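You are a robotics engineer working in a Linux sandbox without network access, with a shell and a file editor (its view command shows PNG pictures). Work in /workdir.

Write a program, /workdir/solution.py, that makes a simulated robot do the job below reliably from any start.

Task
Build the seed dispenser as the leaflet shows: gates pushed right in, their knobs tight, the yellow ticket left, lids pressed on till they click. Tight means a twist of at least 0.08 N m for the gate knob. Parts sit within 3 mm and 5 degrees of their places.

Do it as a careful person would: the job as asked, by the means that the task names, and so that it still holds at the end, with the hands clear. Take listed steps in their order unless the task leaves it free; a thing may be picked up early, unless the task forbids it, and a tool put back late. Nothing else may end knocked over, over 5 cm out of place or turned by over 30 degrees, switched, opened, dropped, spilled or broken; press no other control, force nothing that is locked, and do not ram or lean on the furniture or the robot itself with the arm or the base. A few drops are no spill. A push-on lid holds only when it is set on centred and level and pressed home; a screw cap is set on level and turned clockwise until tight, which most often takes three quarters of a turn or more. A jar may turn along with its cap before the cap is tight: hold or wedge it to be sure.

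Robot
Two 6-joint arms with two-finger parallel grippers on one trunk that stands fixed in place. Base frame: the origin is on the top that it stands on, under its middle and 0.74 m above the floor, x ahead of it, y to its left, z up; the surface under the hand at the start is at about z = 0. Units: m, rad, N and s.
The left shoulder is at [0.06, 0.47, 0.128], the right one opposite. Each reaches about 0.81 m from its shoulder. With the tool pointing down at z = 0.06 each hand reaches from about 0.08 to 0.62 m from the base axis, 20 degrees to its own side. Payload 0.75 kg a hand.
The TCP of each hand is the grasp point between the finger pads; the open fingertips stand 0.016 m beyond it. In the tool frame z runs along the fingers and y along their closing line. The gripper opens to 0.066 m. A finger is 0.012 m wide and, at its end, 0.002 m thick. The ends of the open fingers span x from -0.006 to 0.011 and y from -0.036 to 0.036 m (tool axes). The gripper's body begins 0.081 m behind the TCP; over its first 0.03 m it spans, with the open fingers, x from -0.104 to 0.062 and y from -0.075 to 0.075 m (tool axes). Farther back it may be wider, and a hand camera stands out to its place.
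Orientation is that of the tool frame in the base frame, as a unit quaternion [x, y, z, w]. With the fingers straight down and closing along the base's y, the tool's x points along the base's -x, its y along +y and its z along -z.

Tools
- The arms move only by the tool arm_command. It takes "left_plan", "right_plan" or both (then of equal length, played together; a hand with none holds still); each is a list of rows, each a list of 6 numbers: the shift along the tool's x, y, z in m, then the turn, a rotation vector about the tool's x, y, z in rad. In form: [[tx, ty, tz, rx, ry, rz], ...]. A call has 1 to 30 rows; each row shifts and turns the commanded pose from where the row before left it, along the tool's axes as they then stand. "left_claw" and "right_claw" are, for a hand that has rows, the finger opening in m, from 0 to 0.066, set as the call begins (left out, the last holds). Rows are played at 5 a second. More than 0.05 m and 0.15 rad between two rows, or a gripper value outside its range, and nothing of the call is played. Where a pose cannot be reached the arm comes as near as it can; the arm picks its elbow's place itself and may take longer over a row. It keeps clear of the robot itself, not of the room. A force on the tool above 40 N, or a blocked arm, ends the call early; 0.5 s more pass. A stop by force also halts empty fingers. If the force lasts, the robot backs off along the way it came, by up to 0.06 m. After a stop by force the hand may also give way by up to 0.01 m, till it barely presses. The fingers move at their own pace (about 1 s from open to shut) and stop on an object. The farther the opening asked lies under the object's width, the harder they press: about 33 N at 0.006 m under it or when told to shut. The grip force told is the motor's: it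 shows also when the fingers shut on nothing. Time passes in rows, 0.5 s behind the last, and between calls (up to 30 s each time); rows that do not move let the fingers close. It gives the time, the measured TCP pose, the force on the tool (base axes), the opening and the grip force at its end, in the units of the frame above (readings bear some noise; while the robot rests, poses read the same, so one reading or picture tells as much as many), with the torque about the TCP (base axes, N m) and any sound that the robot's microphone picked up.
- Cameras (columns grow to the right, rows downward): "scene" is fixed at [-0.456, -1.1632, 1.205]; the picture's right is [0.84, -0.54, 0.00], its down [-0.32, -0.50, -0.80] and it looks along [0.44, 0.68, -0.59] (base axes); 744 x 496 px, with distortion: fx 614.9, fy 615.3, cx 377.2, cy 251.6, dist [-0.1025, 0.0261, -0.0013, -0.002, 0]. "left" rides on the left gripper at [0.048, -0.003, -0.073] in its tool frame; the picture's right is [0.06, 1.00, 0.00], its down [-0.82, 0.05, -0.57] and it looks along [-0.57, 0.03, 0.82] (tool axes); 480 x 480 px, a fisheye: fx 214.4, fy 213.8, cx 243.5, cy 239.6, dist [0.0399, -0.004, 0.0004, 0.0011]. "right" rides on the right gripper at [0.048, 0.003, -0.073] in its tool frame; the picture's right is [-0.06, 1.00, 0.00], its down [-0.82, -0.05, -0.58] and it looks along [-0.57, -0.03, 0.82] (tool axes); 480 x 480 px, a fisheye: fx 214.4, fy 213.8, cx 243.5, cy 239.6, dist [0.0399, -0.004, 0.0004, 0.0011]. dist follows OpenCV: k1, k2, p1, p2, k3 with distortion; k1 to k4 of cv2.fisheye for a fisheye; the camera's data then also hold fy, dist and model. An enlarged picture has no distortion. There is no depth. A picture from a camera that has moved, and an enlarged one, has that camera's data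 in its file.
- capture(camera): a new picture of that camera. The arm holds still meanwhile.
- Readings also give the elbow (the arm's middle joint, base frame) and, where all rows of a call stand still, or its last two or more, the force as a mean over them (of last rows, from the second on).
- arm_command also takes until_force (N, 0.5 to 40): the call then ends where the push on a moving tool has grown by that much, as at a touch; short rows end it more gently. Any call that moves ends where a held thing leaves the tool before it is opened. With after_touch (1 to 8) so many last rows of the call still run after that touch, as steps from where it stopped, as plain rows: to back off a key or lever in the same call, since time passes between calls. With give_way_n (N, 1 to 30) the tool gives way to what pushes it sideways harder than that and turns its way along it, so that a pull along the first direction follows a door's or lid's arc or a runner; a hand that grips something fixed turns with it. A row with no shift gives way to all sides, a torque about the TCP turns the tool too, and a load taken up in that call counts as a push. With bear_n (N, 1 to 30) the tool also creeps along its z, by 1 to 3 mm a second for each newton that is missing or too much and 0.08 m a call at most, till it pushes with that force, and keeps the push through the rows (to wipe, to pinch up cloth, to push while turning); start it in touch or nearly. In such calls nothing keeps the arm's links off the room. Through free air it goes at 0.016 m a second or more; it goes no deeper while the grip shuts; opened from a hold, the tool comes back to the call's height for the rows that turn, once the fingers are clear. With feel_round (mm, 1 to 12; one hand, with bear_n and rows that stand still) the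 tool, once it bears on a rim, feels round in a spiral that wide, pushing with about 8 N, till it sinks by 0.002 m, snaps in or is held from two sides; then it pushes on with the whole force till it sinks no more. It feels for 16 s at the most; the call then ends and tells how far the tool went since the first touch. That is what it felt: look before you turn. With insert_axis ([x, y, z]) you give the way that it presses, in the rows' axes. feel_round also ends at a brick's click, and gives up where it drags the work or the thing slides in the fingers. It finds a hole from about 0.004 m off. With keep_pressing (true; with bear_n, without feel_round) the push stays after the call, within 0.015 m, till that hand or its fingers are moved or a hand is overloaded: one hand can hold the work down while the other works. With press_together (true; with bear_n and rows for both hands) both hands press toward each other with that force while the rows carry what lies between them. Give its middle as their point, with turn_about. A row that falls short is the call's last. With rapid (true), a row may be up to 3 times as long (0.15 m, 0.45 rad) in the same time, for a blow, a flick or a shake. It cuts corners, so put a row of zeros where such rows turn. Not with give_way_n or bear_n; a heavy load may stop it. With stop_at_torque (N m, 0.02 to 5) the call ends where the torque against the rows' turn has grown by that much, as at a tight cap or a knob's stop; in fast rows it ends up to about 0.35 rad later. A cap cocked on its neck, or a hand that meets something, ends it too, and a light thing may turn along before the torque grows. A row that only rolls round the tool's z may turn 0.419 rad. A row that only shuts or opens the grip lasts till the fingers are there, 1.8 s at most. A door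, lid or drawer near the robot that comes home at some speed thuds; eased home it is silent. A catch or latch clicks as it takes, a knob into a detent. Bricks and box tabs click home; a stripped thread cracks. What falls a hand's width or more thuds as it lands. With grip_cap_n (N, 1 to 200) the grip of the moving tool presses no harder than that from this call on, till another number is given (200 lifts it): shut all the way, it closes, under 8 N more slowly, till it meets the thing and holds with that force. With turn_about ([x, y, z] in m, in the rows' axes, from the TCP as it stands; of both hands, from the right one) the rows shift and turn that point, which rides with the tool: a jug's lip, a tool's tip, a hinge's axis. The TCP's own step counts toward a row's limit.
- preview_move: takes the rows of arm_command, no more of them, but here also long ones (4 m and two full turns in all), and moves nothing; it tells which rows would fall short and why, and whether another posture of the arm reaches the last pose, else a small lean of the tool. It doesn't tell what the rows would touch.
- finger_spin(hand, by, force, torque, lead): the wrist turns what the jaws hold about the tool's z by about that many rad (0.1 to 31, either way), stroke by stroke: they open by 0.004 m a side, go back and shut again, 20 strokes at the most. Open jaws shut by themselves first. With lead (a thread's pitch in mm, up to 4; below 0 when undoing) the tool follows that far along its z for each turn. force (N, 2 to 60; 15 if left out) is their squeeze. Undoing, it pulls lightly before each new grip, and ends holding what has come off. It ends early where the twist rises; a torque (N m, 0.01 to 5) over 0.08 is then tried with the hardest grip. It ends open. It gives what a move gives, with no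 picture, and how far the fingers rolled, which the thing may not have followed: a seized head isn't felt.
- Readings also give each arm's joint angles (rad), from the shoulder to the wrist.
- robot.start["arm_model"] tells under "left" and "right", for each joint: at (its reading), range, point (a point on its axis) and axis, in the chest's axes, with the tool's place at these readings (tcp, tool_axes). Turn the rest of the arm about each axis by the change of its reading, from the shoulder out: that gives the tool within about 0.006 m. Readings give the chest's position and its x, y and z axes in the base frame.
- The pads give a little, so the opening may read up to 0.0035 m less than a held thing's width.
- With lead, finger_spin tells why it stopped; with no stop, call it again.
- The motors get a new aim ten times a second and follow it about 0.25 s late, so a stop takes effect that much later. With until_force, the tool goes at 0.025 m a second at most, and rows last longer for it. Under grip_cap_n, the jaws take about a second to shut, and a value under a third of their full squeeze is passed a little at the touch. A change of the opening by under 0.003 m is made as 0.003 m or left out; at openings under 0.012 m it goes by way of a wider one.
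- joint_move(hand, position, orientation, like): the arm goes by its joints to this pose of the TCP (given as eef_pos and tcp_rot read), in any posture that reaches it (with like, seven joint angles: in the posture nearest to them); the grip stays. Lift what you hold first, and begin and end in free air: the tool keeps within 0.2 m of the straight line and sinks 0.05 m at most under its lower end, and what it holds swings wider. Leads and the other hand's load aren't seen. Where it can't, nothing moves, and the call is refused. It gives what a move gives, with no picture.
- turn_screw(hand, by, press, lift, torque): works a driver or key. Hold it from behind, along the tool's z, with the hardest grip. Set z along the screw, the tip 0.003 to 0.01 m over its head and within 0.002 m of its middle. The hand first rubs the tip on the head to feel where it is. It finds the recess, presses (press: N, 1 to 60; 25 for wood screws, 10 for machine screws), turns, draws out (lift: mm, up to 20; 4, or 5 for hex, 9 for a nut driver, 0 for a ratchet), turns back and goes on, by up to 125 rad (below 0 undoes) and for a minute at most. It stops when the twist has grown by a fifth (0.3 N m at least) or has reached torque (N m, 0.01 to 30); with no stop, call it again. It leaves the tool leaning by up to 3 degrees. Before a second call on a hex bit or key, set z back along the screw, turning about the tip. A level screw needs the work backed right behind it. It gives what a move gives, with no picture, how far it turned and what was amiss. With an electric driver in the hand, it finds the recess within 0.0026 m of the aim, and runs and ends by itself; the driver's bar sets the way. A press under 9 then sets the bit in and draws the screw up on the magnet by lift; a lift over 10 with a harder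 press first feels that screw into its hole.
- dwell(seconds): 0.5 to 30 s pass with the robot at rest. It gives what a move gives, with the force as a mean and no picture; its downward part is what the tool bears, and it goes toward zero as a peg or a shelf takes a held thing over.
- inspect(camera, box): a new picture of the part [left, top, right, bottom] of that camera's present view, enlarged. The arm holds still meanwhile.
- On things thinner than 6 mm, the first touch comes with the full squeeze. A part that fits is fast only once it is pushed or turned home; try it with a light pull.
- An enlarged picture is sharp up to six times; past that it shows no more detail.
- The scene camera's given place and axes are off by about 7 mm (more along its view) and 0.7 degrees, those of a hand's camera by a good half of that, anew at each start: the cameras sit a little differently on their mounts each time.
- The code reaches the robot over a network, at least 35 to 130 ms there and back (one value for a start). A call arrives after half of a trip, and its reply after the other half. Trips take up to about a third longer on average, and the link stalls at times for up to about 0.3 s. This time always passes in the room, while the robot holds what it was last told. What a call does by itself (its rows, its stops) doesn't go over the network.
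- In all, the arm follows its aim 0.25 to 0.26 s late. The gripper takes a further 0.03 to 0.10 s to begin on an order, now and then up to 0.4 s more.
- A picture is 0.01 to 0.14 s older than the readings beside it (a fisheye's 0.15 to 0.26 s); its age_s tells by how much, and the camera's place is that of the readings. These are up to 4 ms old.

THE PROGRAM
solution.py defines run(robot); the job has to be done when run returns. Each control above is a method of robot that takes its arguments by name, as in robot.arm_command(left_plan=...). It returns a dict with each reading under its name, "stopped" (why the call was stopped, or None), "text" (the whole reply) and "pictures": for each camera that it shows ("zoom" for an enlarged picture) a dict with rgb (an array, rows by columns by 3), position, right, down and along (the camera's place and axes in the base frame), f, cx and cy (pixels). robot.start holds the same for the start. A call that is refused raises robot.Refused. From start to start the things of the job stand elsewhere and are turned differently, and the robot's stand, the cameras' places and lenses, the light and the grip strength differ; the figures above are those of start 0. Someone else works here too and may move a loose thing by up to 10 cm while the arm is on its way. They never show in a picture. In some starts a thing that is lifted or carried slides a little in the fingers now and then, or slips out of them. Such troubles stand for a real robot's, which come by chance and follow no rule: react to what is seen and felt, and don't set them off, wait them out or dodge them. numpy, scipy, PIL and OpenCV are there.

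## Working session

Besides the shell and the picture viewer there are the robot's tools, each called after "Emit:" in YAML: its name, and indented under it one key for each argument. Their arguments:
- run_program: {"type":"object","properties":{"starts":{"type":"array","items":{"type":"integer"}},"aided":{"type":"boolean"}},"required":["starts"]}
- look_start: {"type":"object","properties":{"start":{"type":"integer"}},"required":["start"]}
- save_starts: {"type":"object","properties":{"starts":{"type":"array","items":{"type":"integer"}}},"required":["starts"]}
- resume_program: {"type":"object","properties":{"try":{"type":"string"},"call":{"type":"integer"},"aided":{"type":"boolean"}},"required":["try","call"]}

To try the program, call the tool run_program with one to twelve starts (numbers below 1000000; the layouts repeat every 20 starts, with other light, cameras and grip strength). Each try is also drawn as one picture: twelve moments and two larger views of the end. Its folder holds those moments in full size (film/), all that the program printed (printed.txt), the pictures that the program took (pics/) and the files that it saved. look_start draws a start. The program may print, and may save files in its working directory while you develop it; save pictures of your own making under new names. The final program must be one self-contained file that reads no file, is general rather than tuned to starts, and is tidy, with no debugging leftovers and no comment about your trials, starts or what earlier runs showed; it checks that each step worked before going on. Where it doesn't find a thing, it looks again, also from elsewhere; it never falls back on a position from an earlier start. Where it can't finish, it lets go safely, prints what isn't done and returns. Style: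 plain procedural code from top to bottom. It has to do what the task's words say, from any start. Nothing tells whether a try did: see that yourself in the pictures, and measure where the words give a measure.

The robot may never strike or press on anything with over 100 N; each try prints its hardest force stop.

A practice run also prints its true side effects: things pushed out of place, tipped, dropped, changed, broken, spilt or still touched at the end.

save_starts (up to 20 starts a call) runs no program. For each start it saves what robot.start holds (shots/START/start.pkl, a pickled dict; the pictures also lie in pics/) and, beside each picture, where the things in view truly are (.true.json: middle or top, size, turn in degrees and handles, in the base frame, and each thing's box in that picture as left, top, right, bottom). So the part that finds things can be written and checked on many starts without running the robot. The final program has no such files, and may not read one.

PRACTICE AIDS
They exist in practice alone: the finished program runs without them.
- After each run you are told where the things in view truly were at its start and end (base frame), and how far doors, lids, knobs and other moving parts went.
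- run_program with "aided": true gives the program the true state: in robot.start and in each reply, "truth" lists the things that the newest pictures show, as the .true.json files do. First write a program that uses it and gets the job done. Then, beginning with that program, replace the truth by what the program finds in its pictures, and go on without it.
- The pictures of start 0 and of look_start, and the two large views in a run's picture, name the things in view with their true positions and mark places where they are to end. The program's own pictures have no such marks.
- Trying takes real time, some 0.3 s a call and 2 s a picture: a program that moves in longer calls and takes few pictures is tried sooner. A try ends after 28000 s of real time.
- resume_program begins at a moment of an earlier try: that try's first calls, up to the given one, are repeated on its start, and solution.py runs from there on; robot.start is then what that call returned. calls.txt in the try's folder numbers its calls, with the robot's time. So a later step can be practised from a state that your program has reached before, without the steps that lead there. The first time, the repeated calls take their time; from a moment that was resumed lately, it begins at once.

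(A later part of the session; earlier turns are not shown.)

```bash
cd /workdir; cat src/i_plan.py src/g_look.py
```

```text
# ---------------------------------------------------------------- the leaflet, and how to hold each part

# The steps in their order: the kind of part and its side (1 left, -1 right, 0 middle).
LEAFLET = [("panel", -1), ("panel", 1), ("pan", 0), ("grid", 0), ("bracket", 0)] + \
          [(kind, side) for kind in ("spout", "gate", "knob", "hopper", "pane", "ticket", "lid") for side in (-1, 1)]

# For each kind: what takes it, its place in that (mm), how deep it goes in (mm) and how hard it is pressed home (N).
SEATS = {"panel": ("foot", (0, 84, 12), 24, 9), "pan": ("foot", (0, 0, 12), 5, 2), "grid": ("pan", (0, 0, 4), 14, 2),
         "bracket": ("foot", (0, 0, 99), 25, 10), "spout": ("bracket", (0, 45, -6), 36, 7),
         "gate": ("spout", (-27, 0, 39.8), 60, 0), "knob": ("gate", (-36, 0, 17.8), 9.2, 0),
         "hopper": ("spout", (0, 0, 49), 15, 8), "pane": ("hopper", (-22, 0, 43.5), 71.5, 0),
         "ticket": ("hopper", (-42.6, 0, 92), 12, 2), "lid": ("hopper", (0, 0, 108.5), 6.5, 0)}

APPROACHES = {"pan": 135, "grid": 135, "lid": 35}

# The steps by which a tip enters a mouth: how far before it, and how much too high (mm).
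# The gate comes in high and is then laid on the shelf in front of its slot.
STRAIGHT_IN = [(6, 0), (4, 0), (2, 0), (0, 0), (-2, 0), (-4, 0)]
ENTRIES = {"gate": [(5, 3), (1, 3), (-3, 3), (-5, 1.5), (-6, 0), (-7, -0.7), (-10, -0.5), (-13, -0.3), (-16, 0)],
           "knob": [(6, 0), (4, 0), (2, 0), (0, 0), (-1.2, 0), (-3.5, 0)]}

# Where the pads may pinch each kind (x, y, z in mm), the hand's yaw there, the width held and the opening before.
GRIPS = {"panel": [(0, 0, 98, 0, 12, 30)],
         "pan": [(-48.9, 0, 12.5, -90, 2.2, 18), (48.9, 0, 12.5, -90, 2.2, 18)],
         "grid": [(0, 0, 8, 0, 46.4, 58), (-18, 0, 8, 0, 46.4, 58)],
         "bracket": [(0, 0, 23, 0, 52.6, 66)],
         "spout": [(0, 0, 59, 0, 49, 66), (0, 0, 59, -90, 49, 66)],
         "gate": [(-36, 0, 11, 0, 15.7, 30)],
         "knob": [(-4, 0, 11, 0, 25, 42)],
         "hopper": [(0, 0, 103, 0, 58, 66), (36.5, 0, 105, -90, 3, 20), (8, -27.5, 105, 0, 3, 20), (8, 27.5, 105, 0, 3, 20)],
         "pane": [(0, 2, 57, -90, 3, 13)],
         "ticket": [(0, 4, 38, -90, 3, 16)],
         "lid": [(0, 0, 17, 0, 6.9, 24)]}
# More places for the pads, on parts that have toppled: with the fingers closing across the part, and along its height.
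SPARE_GRIPS = {"spout": [(0, 0, 42.5, 0, 56, 66), (0, 0, 18, 0, 36, 54), (0, 0, 18, -90, 36, 54)]
               + [(s * x, s * y, 57, yaw, 4, 20) for s in SIDES for x, y, yaw in ((0, 22.5, 0), (22.5, 0, -90))],
               "hopper": [(12, 0, 75, 0, 58, 66), (0, 0, 8, 0, 40, 58), (0, 0, 8, -90, 40, 58), (-42.6, 0, 96, 0, 50, 64)]
               + [(s * x, s * y, 7, yaw, 3, 18) for s in SIDES for x, y, yaw in ((0, 18.5, 0), (18.5, 0, -90))],
               "knob": [(0, 0, 9.5, 0, 25, 42)]}
LENGTHWISE_GRIPS = {"spout": [(s * x, s * y, 50, 0, 28, 44) for s in SIDES for x, y in ((0, 24.5), (24.5, 0))],
                    "hopper": [(-44.5, 0, 96.2, 0, 15.5, 30)], "knob": [(0, 0, 9.5, 0, 19, 36)]}
# The flat parts are passed from hand to hand, and the giver holds them low on one side.
GIVING_GRIPS = {"pane": [(0, -19, 38, 90, 3, 16)], "ticket": [(0, -16, 22, 90, 3, 16)]}
SAME_WHEN_TURNED = {"panel": 180, "pan": 180, "grid": 180, "pane": 180, "lid": 180, "knob": 30}


def seat_for(kind, side):
    holder, (x, y, z), depth, force = SEATS[kind]
    return SimpleNamespace(kind=kind, side=side, holder=state.mounted.get((holder, side)) or state.mounted[holder, 0],
                           pose=pose(x * MM, side * y * MM, z * MM), depth=depth * MM, force=force,
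                           drop=0.0175 if kind == "pane" else 0.0, approach=APPROACHES.get(kind, depth + 20) * MM,
                           steps=np.array(ENTRIES.get(kind, STRAIGHT_IN)) * MM, out=np.array([-1, 0, 0] if kind == "gate" else [0, 0, 1]))


def short_of(seat, distance):
    """A part's pose when it still has that far to go into its seat."""
    return where(seat.holder) @ pose(*seat.out * distance) @ seat.pose


def tool_for(name, seat, distance):
    return short_of(seat, distance) @ inv(state.value[name])


def offset_from(name, seat):
    """How far a part is from its seat: the distance still to go, the shift aside, and the turn."""
    d = untwist(inv(short_of(seat, 0)) @ where(name))
    return d[:3] @ seat.out, d[:3] - (d[:3] @ seat.out) * seat.out, d[3:]


def has_entered(name, seat, spare=0.0):
    to_go, aside, tilt = offset_from(name, seat)
    return -0.01 < to_go < seat.depth + seat.steps[-2, 0] - 0.0002 + spare \
        and np.linalg.norm(aside) < 0.006 and np.linalg.norm(tilt[:2]) < 5.5 * DEG


def is_fast(name, seat):
    """Whether a part may have caught in its seat, so that it mustn't be pulled at."""
    return has_entered(name, seat) and (seat.kind == "knob" or state.clicked)


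def is_near(name, seat):
    to_go, aside, _ = offset_from(name, seat)
    return -0.01 < to_go < seat.approach - 0.005 and np.linalg.norm(aside) < 0.02


def grips_at(places, tilts, flips=(0, 180), roll=0):
    """Ways to hold a part, each with the tool's pose in the part's frame."""
    return [SimpleNamespace(tool=pose(x * MM, y * MM, (z + (0 if roll else 2.2 * np.sin(2 * abs(tilt) * DEG))) * MM, roll=roll)
                            @ pointing(0, 0, 0, yaw + flip, tilt) @ PINCH,
                            width=width * MM, opening=opening * MM, tilt=tilt, cost=rank / 4 + roll / 60)
            for rank, (x, y, z, yaw, width, opening) in enumerate(places) for flip in flips for tilt in tilts]


@cache
def all_grips(kind):
    """The ways to hold a kind of part from any side, in which only the pads touch it."""
    part, tilts = as_obstacles([(MODELS[kind], np.eye(4))]), range(-180, 180, 10)
    grips = grips_at(GRIPS[kind] + SPARE_GRIPS.get(kind, []), tilts) + grips_at(LENGTHWISE_GRIPS.get(kind, []), tilts, roll=90)
    return [grip for grip in grips
            if all(clearance(hand_bodies(grip.tool, opening), part, 0.002, False) > 0 for opening in (grip.opening, grip.width + 0.002))]


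def hold_on(name):
    """The grip in which a part now truly lies."""
    return SimpleNamespace(tool=inv(state.value[name]), opening=state.grip[state.parent[name]].opening, cost=0)


def turns_of(kind):
    return [pose(yaw=yaw) for yaw in range(0, 360, SAME_WHEN_TURNED.get(kind, 360))]


def awkward(q):
    """How near postures come to a stretched arm, a straight wrist or a joint's end."""
    return 12 * (1.0 - q[..., 2]).clip(0) ** 2 + 6 * (0.7 - q[..., 4]).clip(0) ** 2 + 20 * (q[..., 4] - 1.9).clip(0) ** 2 \
        + 0.1 * q[..., 5] ** 2 + 6 * (np.abs(q[..., 5]) - 2.4).clip(0) ** 2


def strain(hand, poses, opening, obstacles, margin=0.007):
    """How hard it is for the empty hand to work at some tool poses; infinite where it can't."""
    worst = 0.0
    for T in poses:
        q = joints_to(hand, T)
        if q is None:
            return np.inf
        bodies = hand_bodies(T, opening)
        fingers, rest = clearance(bodies[:2], obstacles), clearance(bodies[2:] + link_bodies(hand, q), obstacles)
        if fingers < min(0.001, margin) or rest < margin:
            return np.inf
        worst = max(worst, awkward(q) + 100 * (0.02 - rest) + 300 * max(0, 0.004 - fingers))
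    return worst


def strain_at(hand, T, grip, obstacles):
    """The strain of taking or leaving a part that lies at T."""
    tool = T @ grip.tool
    poses = [tool, backed(tool, 0.06), raised(tool, 0.04), backed(tool, 0.025)]
    return leaning(tool) + (strain(hand, poses, grip.opening, obstacles) if leaning(tool) < np.inf else 0)


def strain_in(seat, tool, opening, obstacles, margin):
    """The strain of putting a part into its seat with the tool at this pose in the part's frame."""
    poses = [short_of(seat, distance) @ tool for distance in (seat.drop, seat.depth, seat.approach)]
    return strain("left", poses + [backed(poses[0], 0.04)], opening, obstacles, margin)


def mounting_grips(kind, seat, but):
    """The grips with which the left hand can put a part into its seat, each with its cost."""
    obstacles = obstacles_for("left", but, other_arm=False)
    grips = grips_at(GRIPS[kind], (0,), (0,)) if kind == "knob" else grips_at(GRIPS[kind], range(0, 51, 10))
    costs = [(grip.cost + (grip.tilt / 32) ** 2 + strain_in(seat, grip.tool, grip.opening, obstacles, 0.002), grip) for grip in grips]
    return [(cost, grip) for cost, grip in costs if cost < np.inf]


def can_mount(name, seat):
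    """Whether a part can still go into its seat as it now lies in the left hand."""
    hold = hold_on(name)
    return strain_in(seat, hold.tool, hold.opening, obstacles_for("left", other_arm=False), -0.002) < np.inf


def grip_in_seat(name, seat):
    """The grip with which the left hand can take hold again of a part that it has left at its seat, or None."""
    obstacles = obstacles_for("left", [name], other_arm=False)
    costs = [(cost + strain("left", [backed(where(name) @ grip.tool, d) for d in (0, 0.06)], grip.opening, obstacles, -0.001), grip)
             for cost, grip in mounting_grips(kind_of(name), seat, [name])]
    return min([(np.inf, None)] + costs, key=lambda c: c[0])[1]


def staging_places(name, obstacles):
    """Poses on the table, between the arms, in which a part might be set down, each with its cost."""
    rests, spots = resting_poses(kind_of(name)), []
    middle = np.array([0.27, 0.03]) if where(name)[1, 3] < 0.2 else np.array([0.3, 0.3])
    for spot in sorted(product(np.arange(0.12, 0.52, 0.02), np.arange(-0.2, 0.5, 0.02)), key=lambda s: np.linalg.norm(s - middle)):
        if len(spots) < 18 and all(np.hypot(*np.subtract(spot, other)) > 0.05 for other in spots):
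            if clearance([(MODELS[kind_of(name)], pose(*spot) @ rests[0])], obstacles, floor=False) > 0.015:
                spots.append(spot)
    return [(3 * np.linalg.norm(spot - middle) + (0 if stands(rest) else 3), pose(*spot, 0, yaw) @ rest)
            for spot in spots for rest in rests for yaw in range(0, 360, 30)
            if not (stands(rest) and kind_of(name) in GIVING_GRIPS)]


def leaning(tools):
    """The cost of working with the tool off the vertical, the more so with its motor underneath."""
    lean = np.degrees(np.arccos(-tools[..., 2, 2].clip(-1, 1)))
    return np.where(lean < 72, (lean / 40) ** 2 + tools[..., 2, 0].clip(0), np.inf)


def shortest_way(cost, finish, stay):
    """The cheapest chain of holds and places, where cost[hold, place] is that of taking or leaving the part there,
    finish that of ending in a hold and stay that of using a place. It starts at place 0, or else in hold 0."""
    onward = finish
    for moves in range(3):
        from_place = (cost + onward[:, None]).min(0)
        onward = np.minimum(finish, (cost + (from_place + stay)).min(1))
    from_place = (cost + onward[:, None]).min(0)
    chain = [((cost[:, 0] + onward).argmin(), 0)] if from_place[0] < np.inf else []
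    hold = chain[0][0] if chain else 0
    while onward[hold] < finish[hold]:
        place = (cost[hold] + from_place + stay).argmin()
        chain.append((hold, place))
        hold = (cost[:, place] + onward).argmin()
        chain.append((hold, place))
    return chain, sum(cost[link] for link in chain) + sum(stay[place] for _, place in chain if place) / 2 + finish[hold]


def plan_moves(name, goals, per_move, ignoring=()):
    """Plans how to get a part into one of the holds that will do (cost, hand, grip), setting it down and taking it
    anew where needed. Tells the first step. Steps are judged by reach alone until they turn up in the best plan."""
    kind, carrier = kind_of(name), state.parent[name]
    obstacles = obstacles_for("left", [name, *ignoring], other_arm=False)
    present = hold_on(name) if carrier in HANDS else None
    holds = [(np.inf, carrier, present)] + goals + [(np.inf, hand, grip) for hand in HANDS for grip in all_grips(kind)]
    stay, places = map(np.array, zip((np.inf, where(name)), *staging_places(name, obstacles)))
    cost = np.full((len(holds), len(places)), np.inf, np.float32)
    for row, (_, hand, grip) in zip(cost, holds):
        for turned in turns_of(kind) if grip else ():
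            tools = places @ (turned @ grip.tool)
            row[:] = np.fmin(row, awkward(postures(hand, tools)) + leaning(tools) + grip.cost + 0.8)
    cost[:, 0] = np.inf if present else cost[:, 0]
    finish, chosen = np.array([final for final, _, _ in holds], np.float32), {}
    for attempt in range(2500):
        chain, total = shortest_way(cost, finish, (stay + per_move).astype(np.float32))
        if total == np.inf:
            break
        if all(link in chosen for link in chain):
            return SimpleNamespace(cost=total, name=name, hand=holds[chain[0][0]][1], grip=holds[chain[0][0]][2],
                                   pose=chosen[chain[0]], last=len(chain) == 1)
        for hold, place in set(chain) - set(chosen):
            _, hand, grip = holds[hold]
            cost[hold, place], chosen[hold, place] = min(
                ((strain_at(hand, places[place] @ turned, grip, obstacles) + grip.cost, places[place] @ turned)
                 for turned in turns_of(kind)), key=lambda option: option[0])
            if place and clearance([(MODELS[kind], places[place])], obstacles, floor=False) < 0.012:
                stay[place] = np.inf
    return SimpleNamespace(cost=np.inf)


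@cache
def meeting_places():
    """Poses between the arms in which a part may be held out, and their costs. It is best held upright."""
    turns = np.array(list(product(range(-180, 180, 30), range(-90, 91, 30), range(-90, 91, 15))))
    spots = np.array([pose(*spot) for spot in product((0.27, 0.22), (0.06, 0.0, -0.06), (0.18, 0.24))])
    places = spots[:, None] @ np.array([pose(0, 0, 0, *angles) for angles in turns])
    return places.reshape(-1, 4, 4), np.tile((np.abs(turns) - 15).clip(0).sum(1) / 25, len(spots))


def best_meeting(name, giver, hold, offers):
    """Where a hand that holds a part should hold it out, and by which of some grips (each with a cost) the other takes it."""
    taker, (places, extra), choices = other_hand(giver), meeting_places(), []
    giving = extra + awkward(postures(giver, places @ hold.tool))
    in_place = as_obstacles(hand_bodies(hold.tool, hold.opening))
    for (cost, grip), turned in product(offers, turns_of(kind_of(name))):
        if clearance(hand_bodies(turned @ grip.tool, grip.opening), in_place, floor=False) > 0.001:
            least = giving + cost + awkward(postures(taker, places @ turned @ grip.tool))
            choices += [(least[k], cost + extra[k], places[k], grip, turned) for k in np.argsort(least)[:20] if least[k] < np.inf]
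    best, room = SimpleNamespace(cost=np.inf), thing_bodies([name]) + state.furniture
    for least, cost, T, grip, turned in sorted(choices, key=lambda choice: choice[0]):
        tool = T @ hold.tool
        cost += strain(giver, [tool, backed(tool, 0.05)], hold.opening, as_obstacles(room)) if least < best.cost else np.inf
        if cost < best.cost:
            obstacles = as_obstacles(room + hand_bodies(tool, hold.opening) + link_bodies(giver, joints_to(giver, tool)))
            cost += strain(taker, [backed(T @ turned @ grip.tool, d) for d in (0, 0.06)], grip.opening, obstacles)
            best = SimpleNamespace(cost=cost, tool=tool, grip=grip, turned=turned) if cost < best.cost else best
    return best


def giving_grips(name, mounting):
    """The grips with which the right hand can pass a flat part on to be mounted, each with its cost."""
    grips = grips_at(GIVING_GRIPS[kind_of(name)], range(30, 101, 10), (0,))
    costs = [(abs(60 - grip.tilt) / 10 + best_meeting(name, "right", grip, mounting).cost, grip) for grip in grips]
    return [(cost, grip) for cost, grip in costs if cost < np.inf]
# ---------------------------------------------------------------- looking

GOOD_MATCH = 0.35
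SLIPPING = spread((4, 0.2, 4), (1, 6, 1))


def convinces(found):
    """Whether enough of a model's edges were found; of a large model a smaller share will do."""
    return found["count"] >= 20 and found["match"] > min(GOOD_MATCH, 0.22 + 3 / np.sqrt(found["count"]))


def fisheye_pixels(hand, rays):
    lens = state.lens[hand]
    K = np.array([[lens["f"], 0, lens["cx"]], [0, lens["fy"], lens["cy"]], [0, 0, 1]])
    return cv2.fisheye.distortPoints(np.array([rays], float), K, np.array(lens["dist"], float))[0]


def photograph(hand, points, margin=0.06):
    """An enlarged picture that shows these points."""
    let_drift()
    X = carry(inv(where(hand + " camera")), points)
    rays = (X[:, :2] / X[:, 2:].clip(0.02)).clip(-1.9, 1.9)
    middle = (rays.min(0) + rays.max(0)) / 2
    half = np.maximum((rays.max(0) - rays.min(0)) / 2 + margin, 0.12)
    a, b, c, d = fisheye_pixels(hand, middle + half * [(-1, -1), (1, -1), (-1, 1), (1, 1)])
    window = np.clip([max(a[0], c[0]), max(a[1], b[1]), min(b[0], d[0]), min(c[1], d[1])], [0, 0, 20, 20], [460, 460, 480, 480])
    window[2:] = np.maximum(window[2:], window[:2] + 20)
    view = prepare(state.robot.inspect(camera=hand, box=[int(round(v)) for v in window])["pictures"]["zoom"])
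    view["hand"] = hand
    return view


def outline_of(names):
    return np.vstack([carry(where(name), corners_of(MODELS[kind_of(name)])) for name in names])


def in_the_way(eye, model, T, bodies):
    """Those of the bodies that may hide some of a model from the eye."""
    target = carry(T, middle_of(model)) - eye
    distance = np.linalg.norm(target)
    kept = []
    for other, U in bodies:
        centre = carry(U, middle_of(other)) - eye
        along = np.clip(centre @ target / distance ** 2, 0, 1)
        if np.linalg.norm(centre - along * target) < radius_of(other) + along * radius_of(model):
            kept.append((other, U))
    return kept


def bodies_before(view, but):
    return thing_bodies(but) + state.furniture + arm_bodies(view["hand"])[:2] + arm_bodies(other_hand(view["hand"]))


def blockers_for(view, model, T, but):
    return in_the_way(where(view["hand"] + " camera")[:3, 3], model, T, bodies_before(view, but))


def body_of(names):
    """One model of several things, in the frame of the first."""
    if len(names) == 1:
        return MODELS[kind_of(names[0])]
    back = inv(where(names[0]))
    return merge([(MODELS[kind_of(name)], back @ where(name)) for name in names])


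def placed(view):
    return dict(view, eye=where(view["hand"] + " camera"))


def fit_in(view, model, T, cov, blockers, start=None):
    """A fit to one picture, with what the picture alone tells. With a start, it looks no farther than that."""
    if start is None:
        found = fit([placed(view)], model, T, cov, blockers)
    else:
        found = polish([placed(view)], model, start, T, np.linalg.cholesky(cov), blockers)
    information = np.linalg.inv(found["cov"]) - np.linalg.inv(cov)
    return dict(found, information=information, slope=np.linalg.solve(cov, untwist(inv(T) @ found["pose"])))


def accept(view, name, found, floor, centre):
    """Updates the beliefs by a fit, which is trusted to no better than the covariance floor about a point of the model."""
    change = untwist(inv(where(name)) @ found["pose"])
    about = adjoint(pose(*centre))
    soften = np.linalg.inv(np.eye(6) + found["information"] @ (about @ floor @ about.T + np.diag(0.05 * change) ** 2))
    absorb(relative(name, view["hand"] + " camera")[0], soften @ found["information"],
           soften @ (found["information"] @ change + found["slope"]))


def overlaps(model, T, but):
    """Whether a model at T would stand where a known thing stands."""
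    standing = [name for name in state.things if name not in but and state.parent[name] is None]
    points = carry(T, (middle_of(model) + some_points(model) * 3) / 4)
    for other, U in state.furniture + [(MODELS[kind_of(name)], where(name)) for name in standing]:
        local = carry(inv(U), points)
        if ((local > other["low"] - [0, 0, 0.1]) & (local < other["high"] + [0, 0, 0.1])).all(1).mean() > 0.1:
            return True
    return False


def shown_share(eye, model, T, bodies):
    """How much of a model's side that faces the eye is left in sight by the bodies."""
    points = carry(T, some_points(model))
    clear = ~hidden(some_points(model), carry(inv(T), eye), model["opaque"])
    count = clear.sum()
    for other, U in in_the_way(eye, model, T, bodies):
        clear &= ~hidden(carry(inv(U), points), carry(inv(U), eye), other["opaque"])
    return clear.sum() / max(1, count)


def merit_of(found, view, model):
    """A fit's match, which counts for less where little of the model is in the picture."""
    facing = (~hidden(model["points"], carry(inv(found["pose"]), view["eye"][:3, 3]), model["opaque"])).sum()
    return found["match"] * min(1, found["count"] / max(1, 0.6 * facing))


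def step_for(model):
    return min(0.004, max(0.002, radius_of(model) / 14))


def guesses(view, model, around, reach, turns, cov, but):
    """Fits of a model that is shifted along the table and turned on it from a pose, the best first."""
    likely = sweep(placed(view), model, [around], reach, turns, step_for(model))
    fits = [fit_in(view, model, T, cov, blockers_for(view, model, T, but))
            for T in islice((T for T in likely if not overlaps(model, T, but)), 6)]
    return sorted(fits, key=lambda found: -merit_of(found, placed(view), model))


def sense(view, names, floor=spread(0.2, 0.2)):
    """Fits things, taken as one body, near where they are believed to be. Tells whether they are there."""
    model, T = body_of(names), where(names[0])
    cov = 1.5 * relative(names[0], view["hand"] + " camera")[1] + spread(0.3, 0.2)
    doubt = np.sqrt(np.trace(T[:2, :3] @ cov[:3, :3] @ T[:2, :3].T))
    if doubt > 0.012 and state.parent[names[0]] is None:
        limit = in_own_axes(T, spread((4, 4, 1000), (90, 90, 3)), middle_of(model))
        narrowed = np.linalg.inv(np.linalg.inv(cov) + np.linalg.inv(limit))
        found = (guesses(view, model, T, min(0.08, 2.5 * doubt), 8, narrowed, names) + [{"count": 0}])[0]
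    else:
        found = fit_in(view, model, T, cov, blockers_for(view, model, T, names))
    if convinces(found):
        accept(view, names[0], found, floor, middle_of(model))
    return convinces(found)


def about_pinch(name, cov):
    """A covariance about the pinch point, in the tool's axes, told in the axes of the held part."""
    A = adjoint(inv(PINCH @ state.value[name]))
    return A @ cov @ A.T


def leeway_of(name):
    """How far a part may have shifted unnoticed: a covariance, and poses into which it may have swung."""
    if state.parent[name] not in HANDS:
        return spread((0.1, 0.1, 4), 0.1) if kind_of(name) == "pane" else spread(3.5, 3), []
    pinch = where(state.parent[name]) @ inv(PINCH)
    return about_pinch(name, SLIPPING), [pinch @ pose(pitch=angle) @ inv(pinch) @ where(name) for angle in (-45, -30, -15, 15, 30, 45)]


def sense_together(views, name):
    """Fits a part to the pictures of both hands at once, which leaves less room for a false fit. If it suits
    them clearly better somewhere within its leeway, it has shifted. Tells whether it was seen."""
    def doubt(view):
        return 1.5 * relative(name, view["hand"] + " camera")[1] + spread(0.3, 0.2)

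    def best_near(T, cov):
        T = fit([placed(view) for view in views], model, T, cov, blockers)["pose"]
        fits = [fit_in(view, model, T, spread(0.6, 0.4), blockers, T) for view in views]
        return {"pose": T, "match": sum(f["match"] * f["count"] for f in fits) / max(20, sum(f["count"] for f in fits))}

    model, cov, seen = body_of(with_contents(name)), min(map(doubt, views), key=np.trace), False
    blockers = [body for view in views for body in blockers_for(view, model, where(name), with_contents(name))]
    leeway, swings = leeway_of(name)
    best, shifted = best_near(where(name), cov), best_near(where(name), cov + leeway)
    if max(best["match"], shifted["match"]) < GOOD_MATCH + 0.05:
        shifted = max([shifted] + [best_near(T, cov + leeway) for T in swings], key=lambda found: found["match"])
    if shifted["match"] > max(GOOD_MATCH, 1.1 * best["match"] + 0.02):
        believe(name, state.parent[name], inv(where(state.parent[name])) @ shifted["pose"], cov + leeway / 9)
        best = shifted
    for view in views if best["match"] > 0.8 * GOOD_MATCH else ():
        found = fit_in(view, model, where(name), doubt(view), blockers, best["pose"])
        if convinces(found):
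            accept(view, name, found, spread(0.2, 0.25), middle_of(model))
            seen = True
    return seen


def calibrate_fingers(hand):
    """Finds where the camera truly sits on the hand, by the fingers that it sees."""
    for opening in (0.066, 0.03):
        set_claw(hand, opening)
        model, name = finger_creases(opening_of(hand)), hand + " fingers"
        view = photograph(hand, carry(where(name), model["points"]))
        for attempt in range(2):
            cov = relative(name, hand + " camera")[1] + spread(0.3, 0.2)
            found = fit_in(view, model, where(name), cov, ())
            if found["match"] > GOOD_MATCH:
                accept(view, name, found, spread(0.15, 0.15), (0, 0, 0))
    set_claw(hand, 0.066)


def viewpoints(hand, target, distance, tilt):
    """Reachable tool poses from which the hand's camera looks at a point past the fingers, the handiest first."""
    obstacles, found = obstacles_for(hand), []
    ahead = np.degrees(np.arctan2(*(target - SHOULDER[hand])[1::-1]))
    for lean in (0, 15, 30, 45, 60, 75):
        for aside in (0, -25, 25, -50, 50, -75, 75):
            T = pointing(*target, ahead + aside, lean) @ pose(-0.045, 0, 0.073 - distance)
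            q = joints_to(hand, T)
            if q is not None and q[2] > 0.6 and arm_clearance(hand, q, obstacles) > 0.025:
                found.append((abs(lean - tilt) + 0.3 * abs(aside), T))
    return [T for _, T in sorted(found, key=lambda f: f[0])]
```

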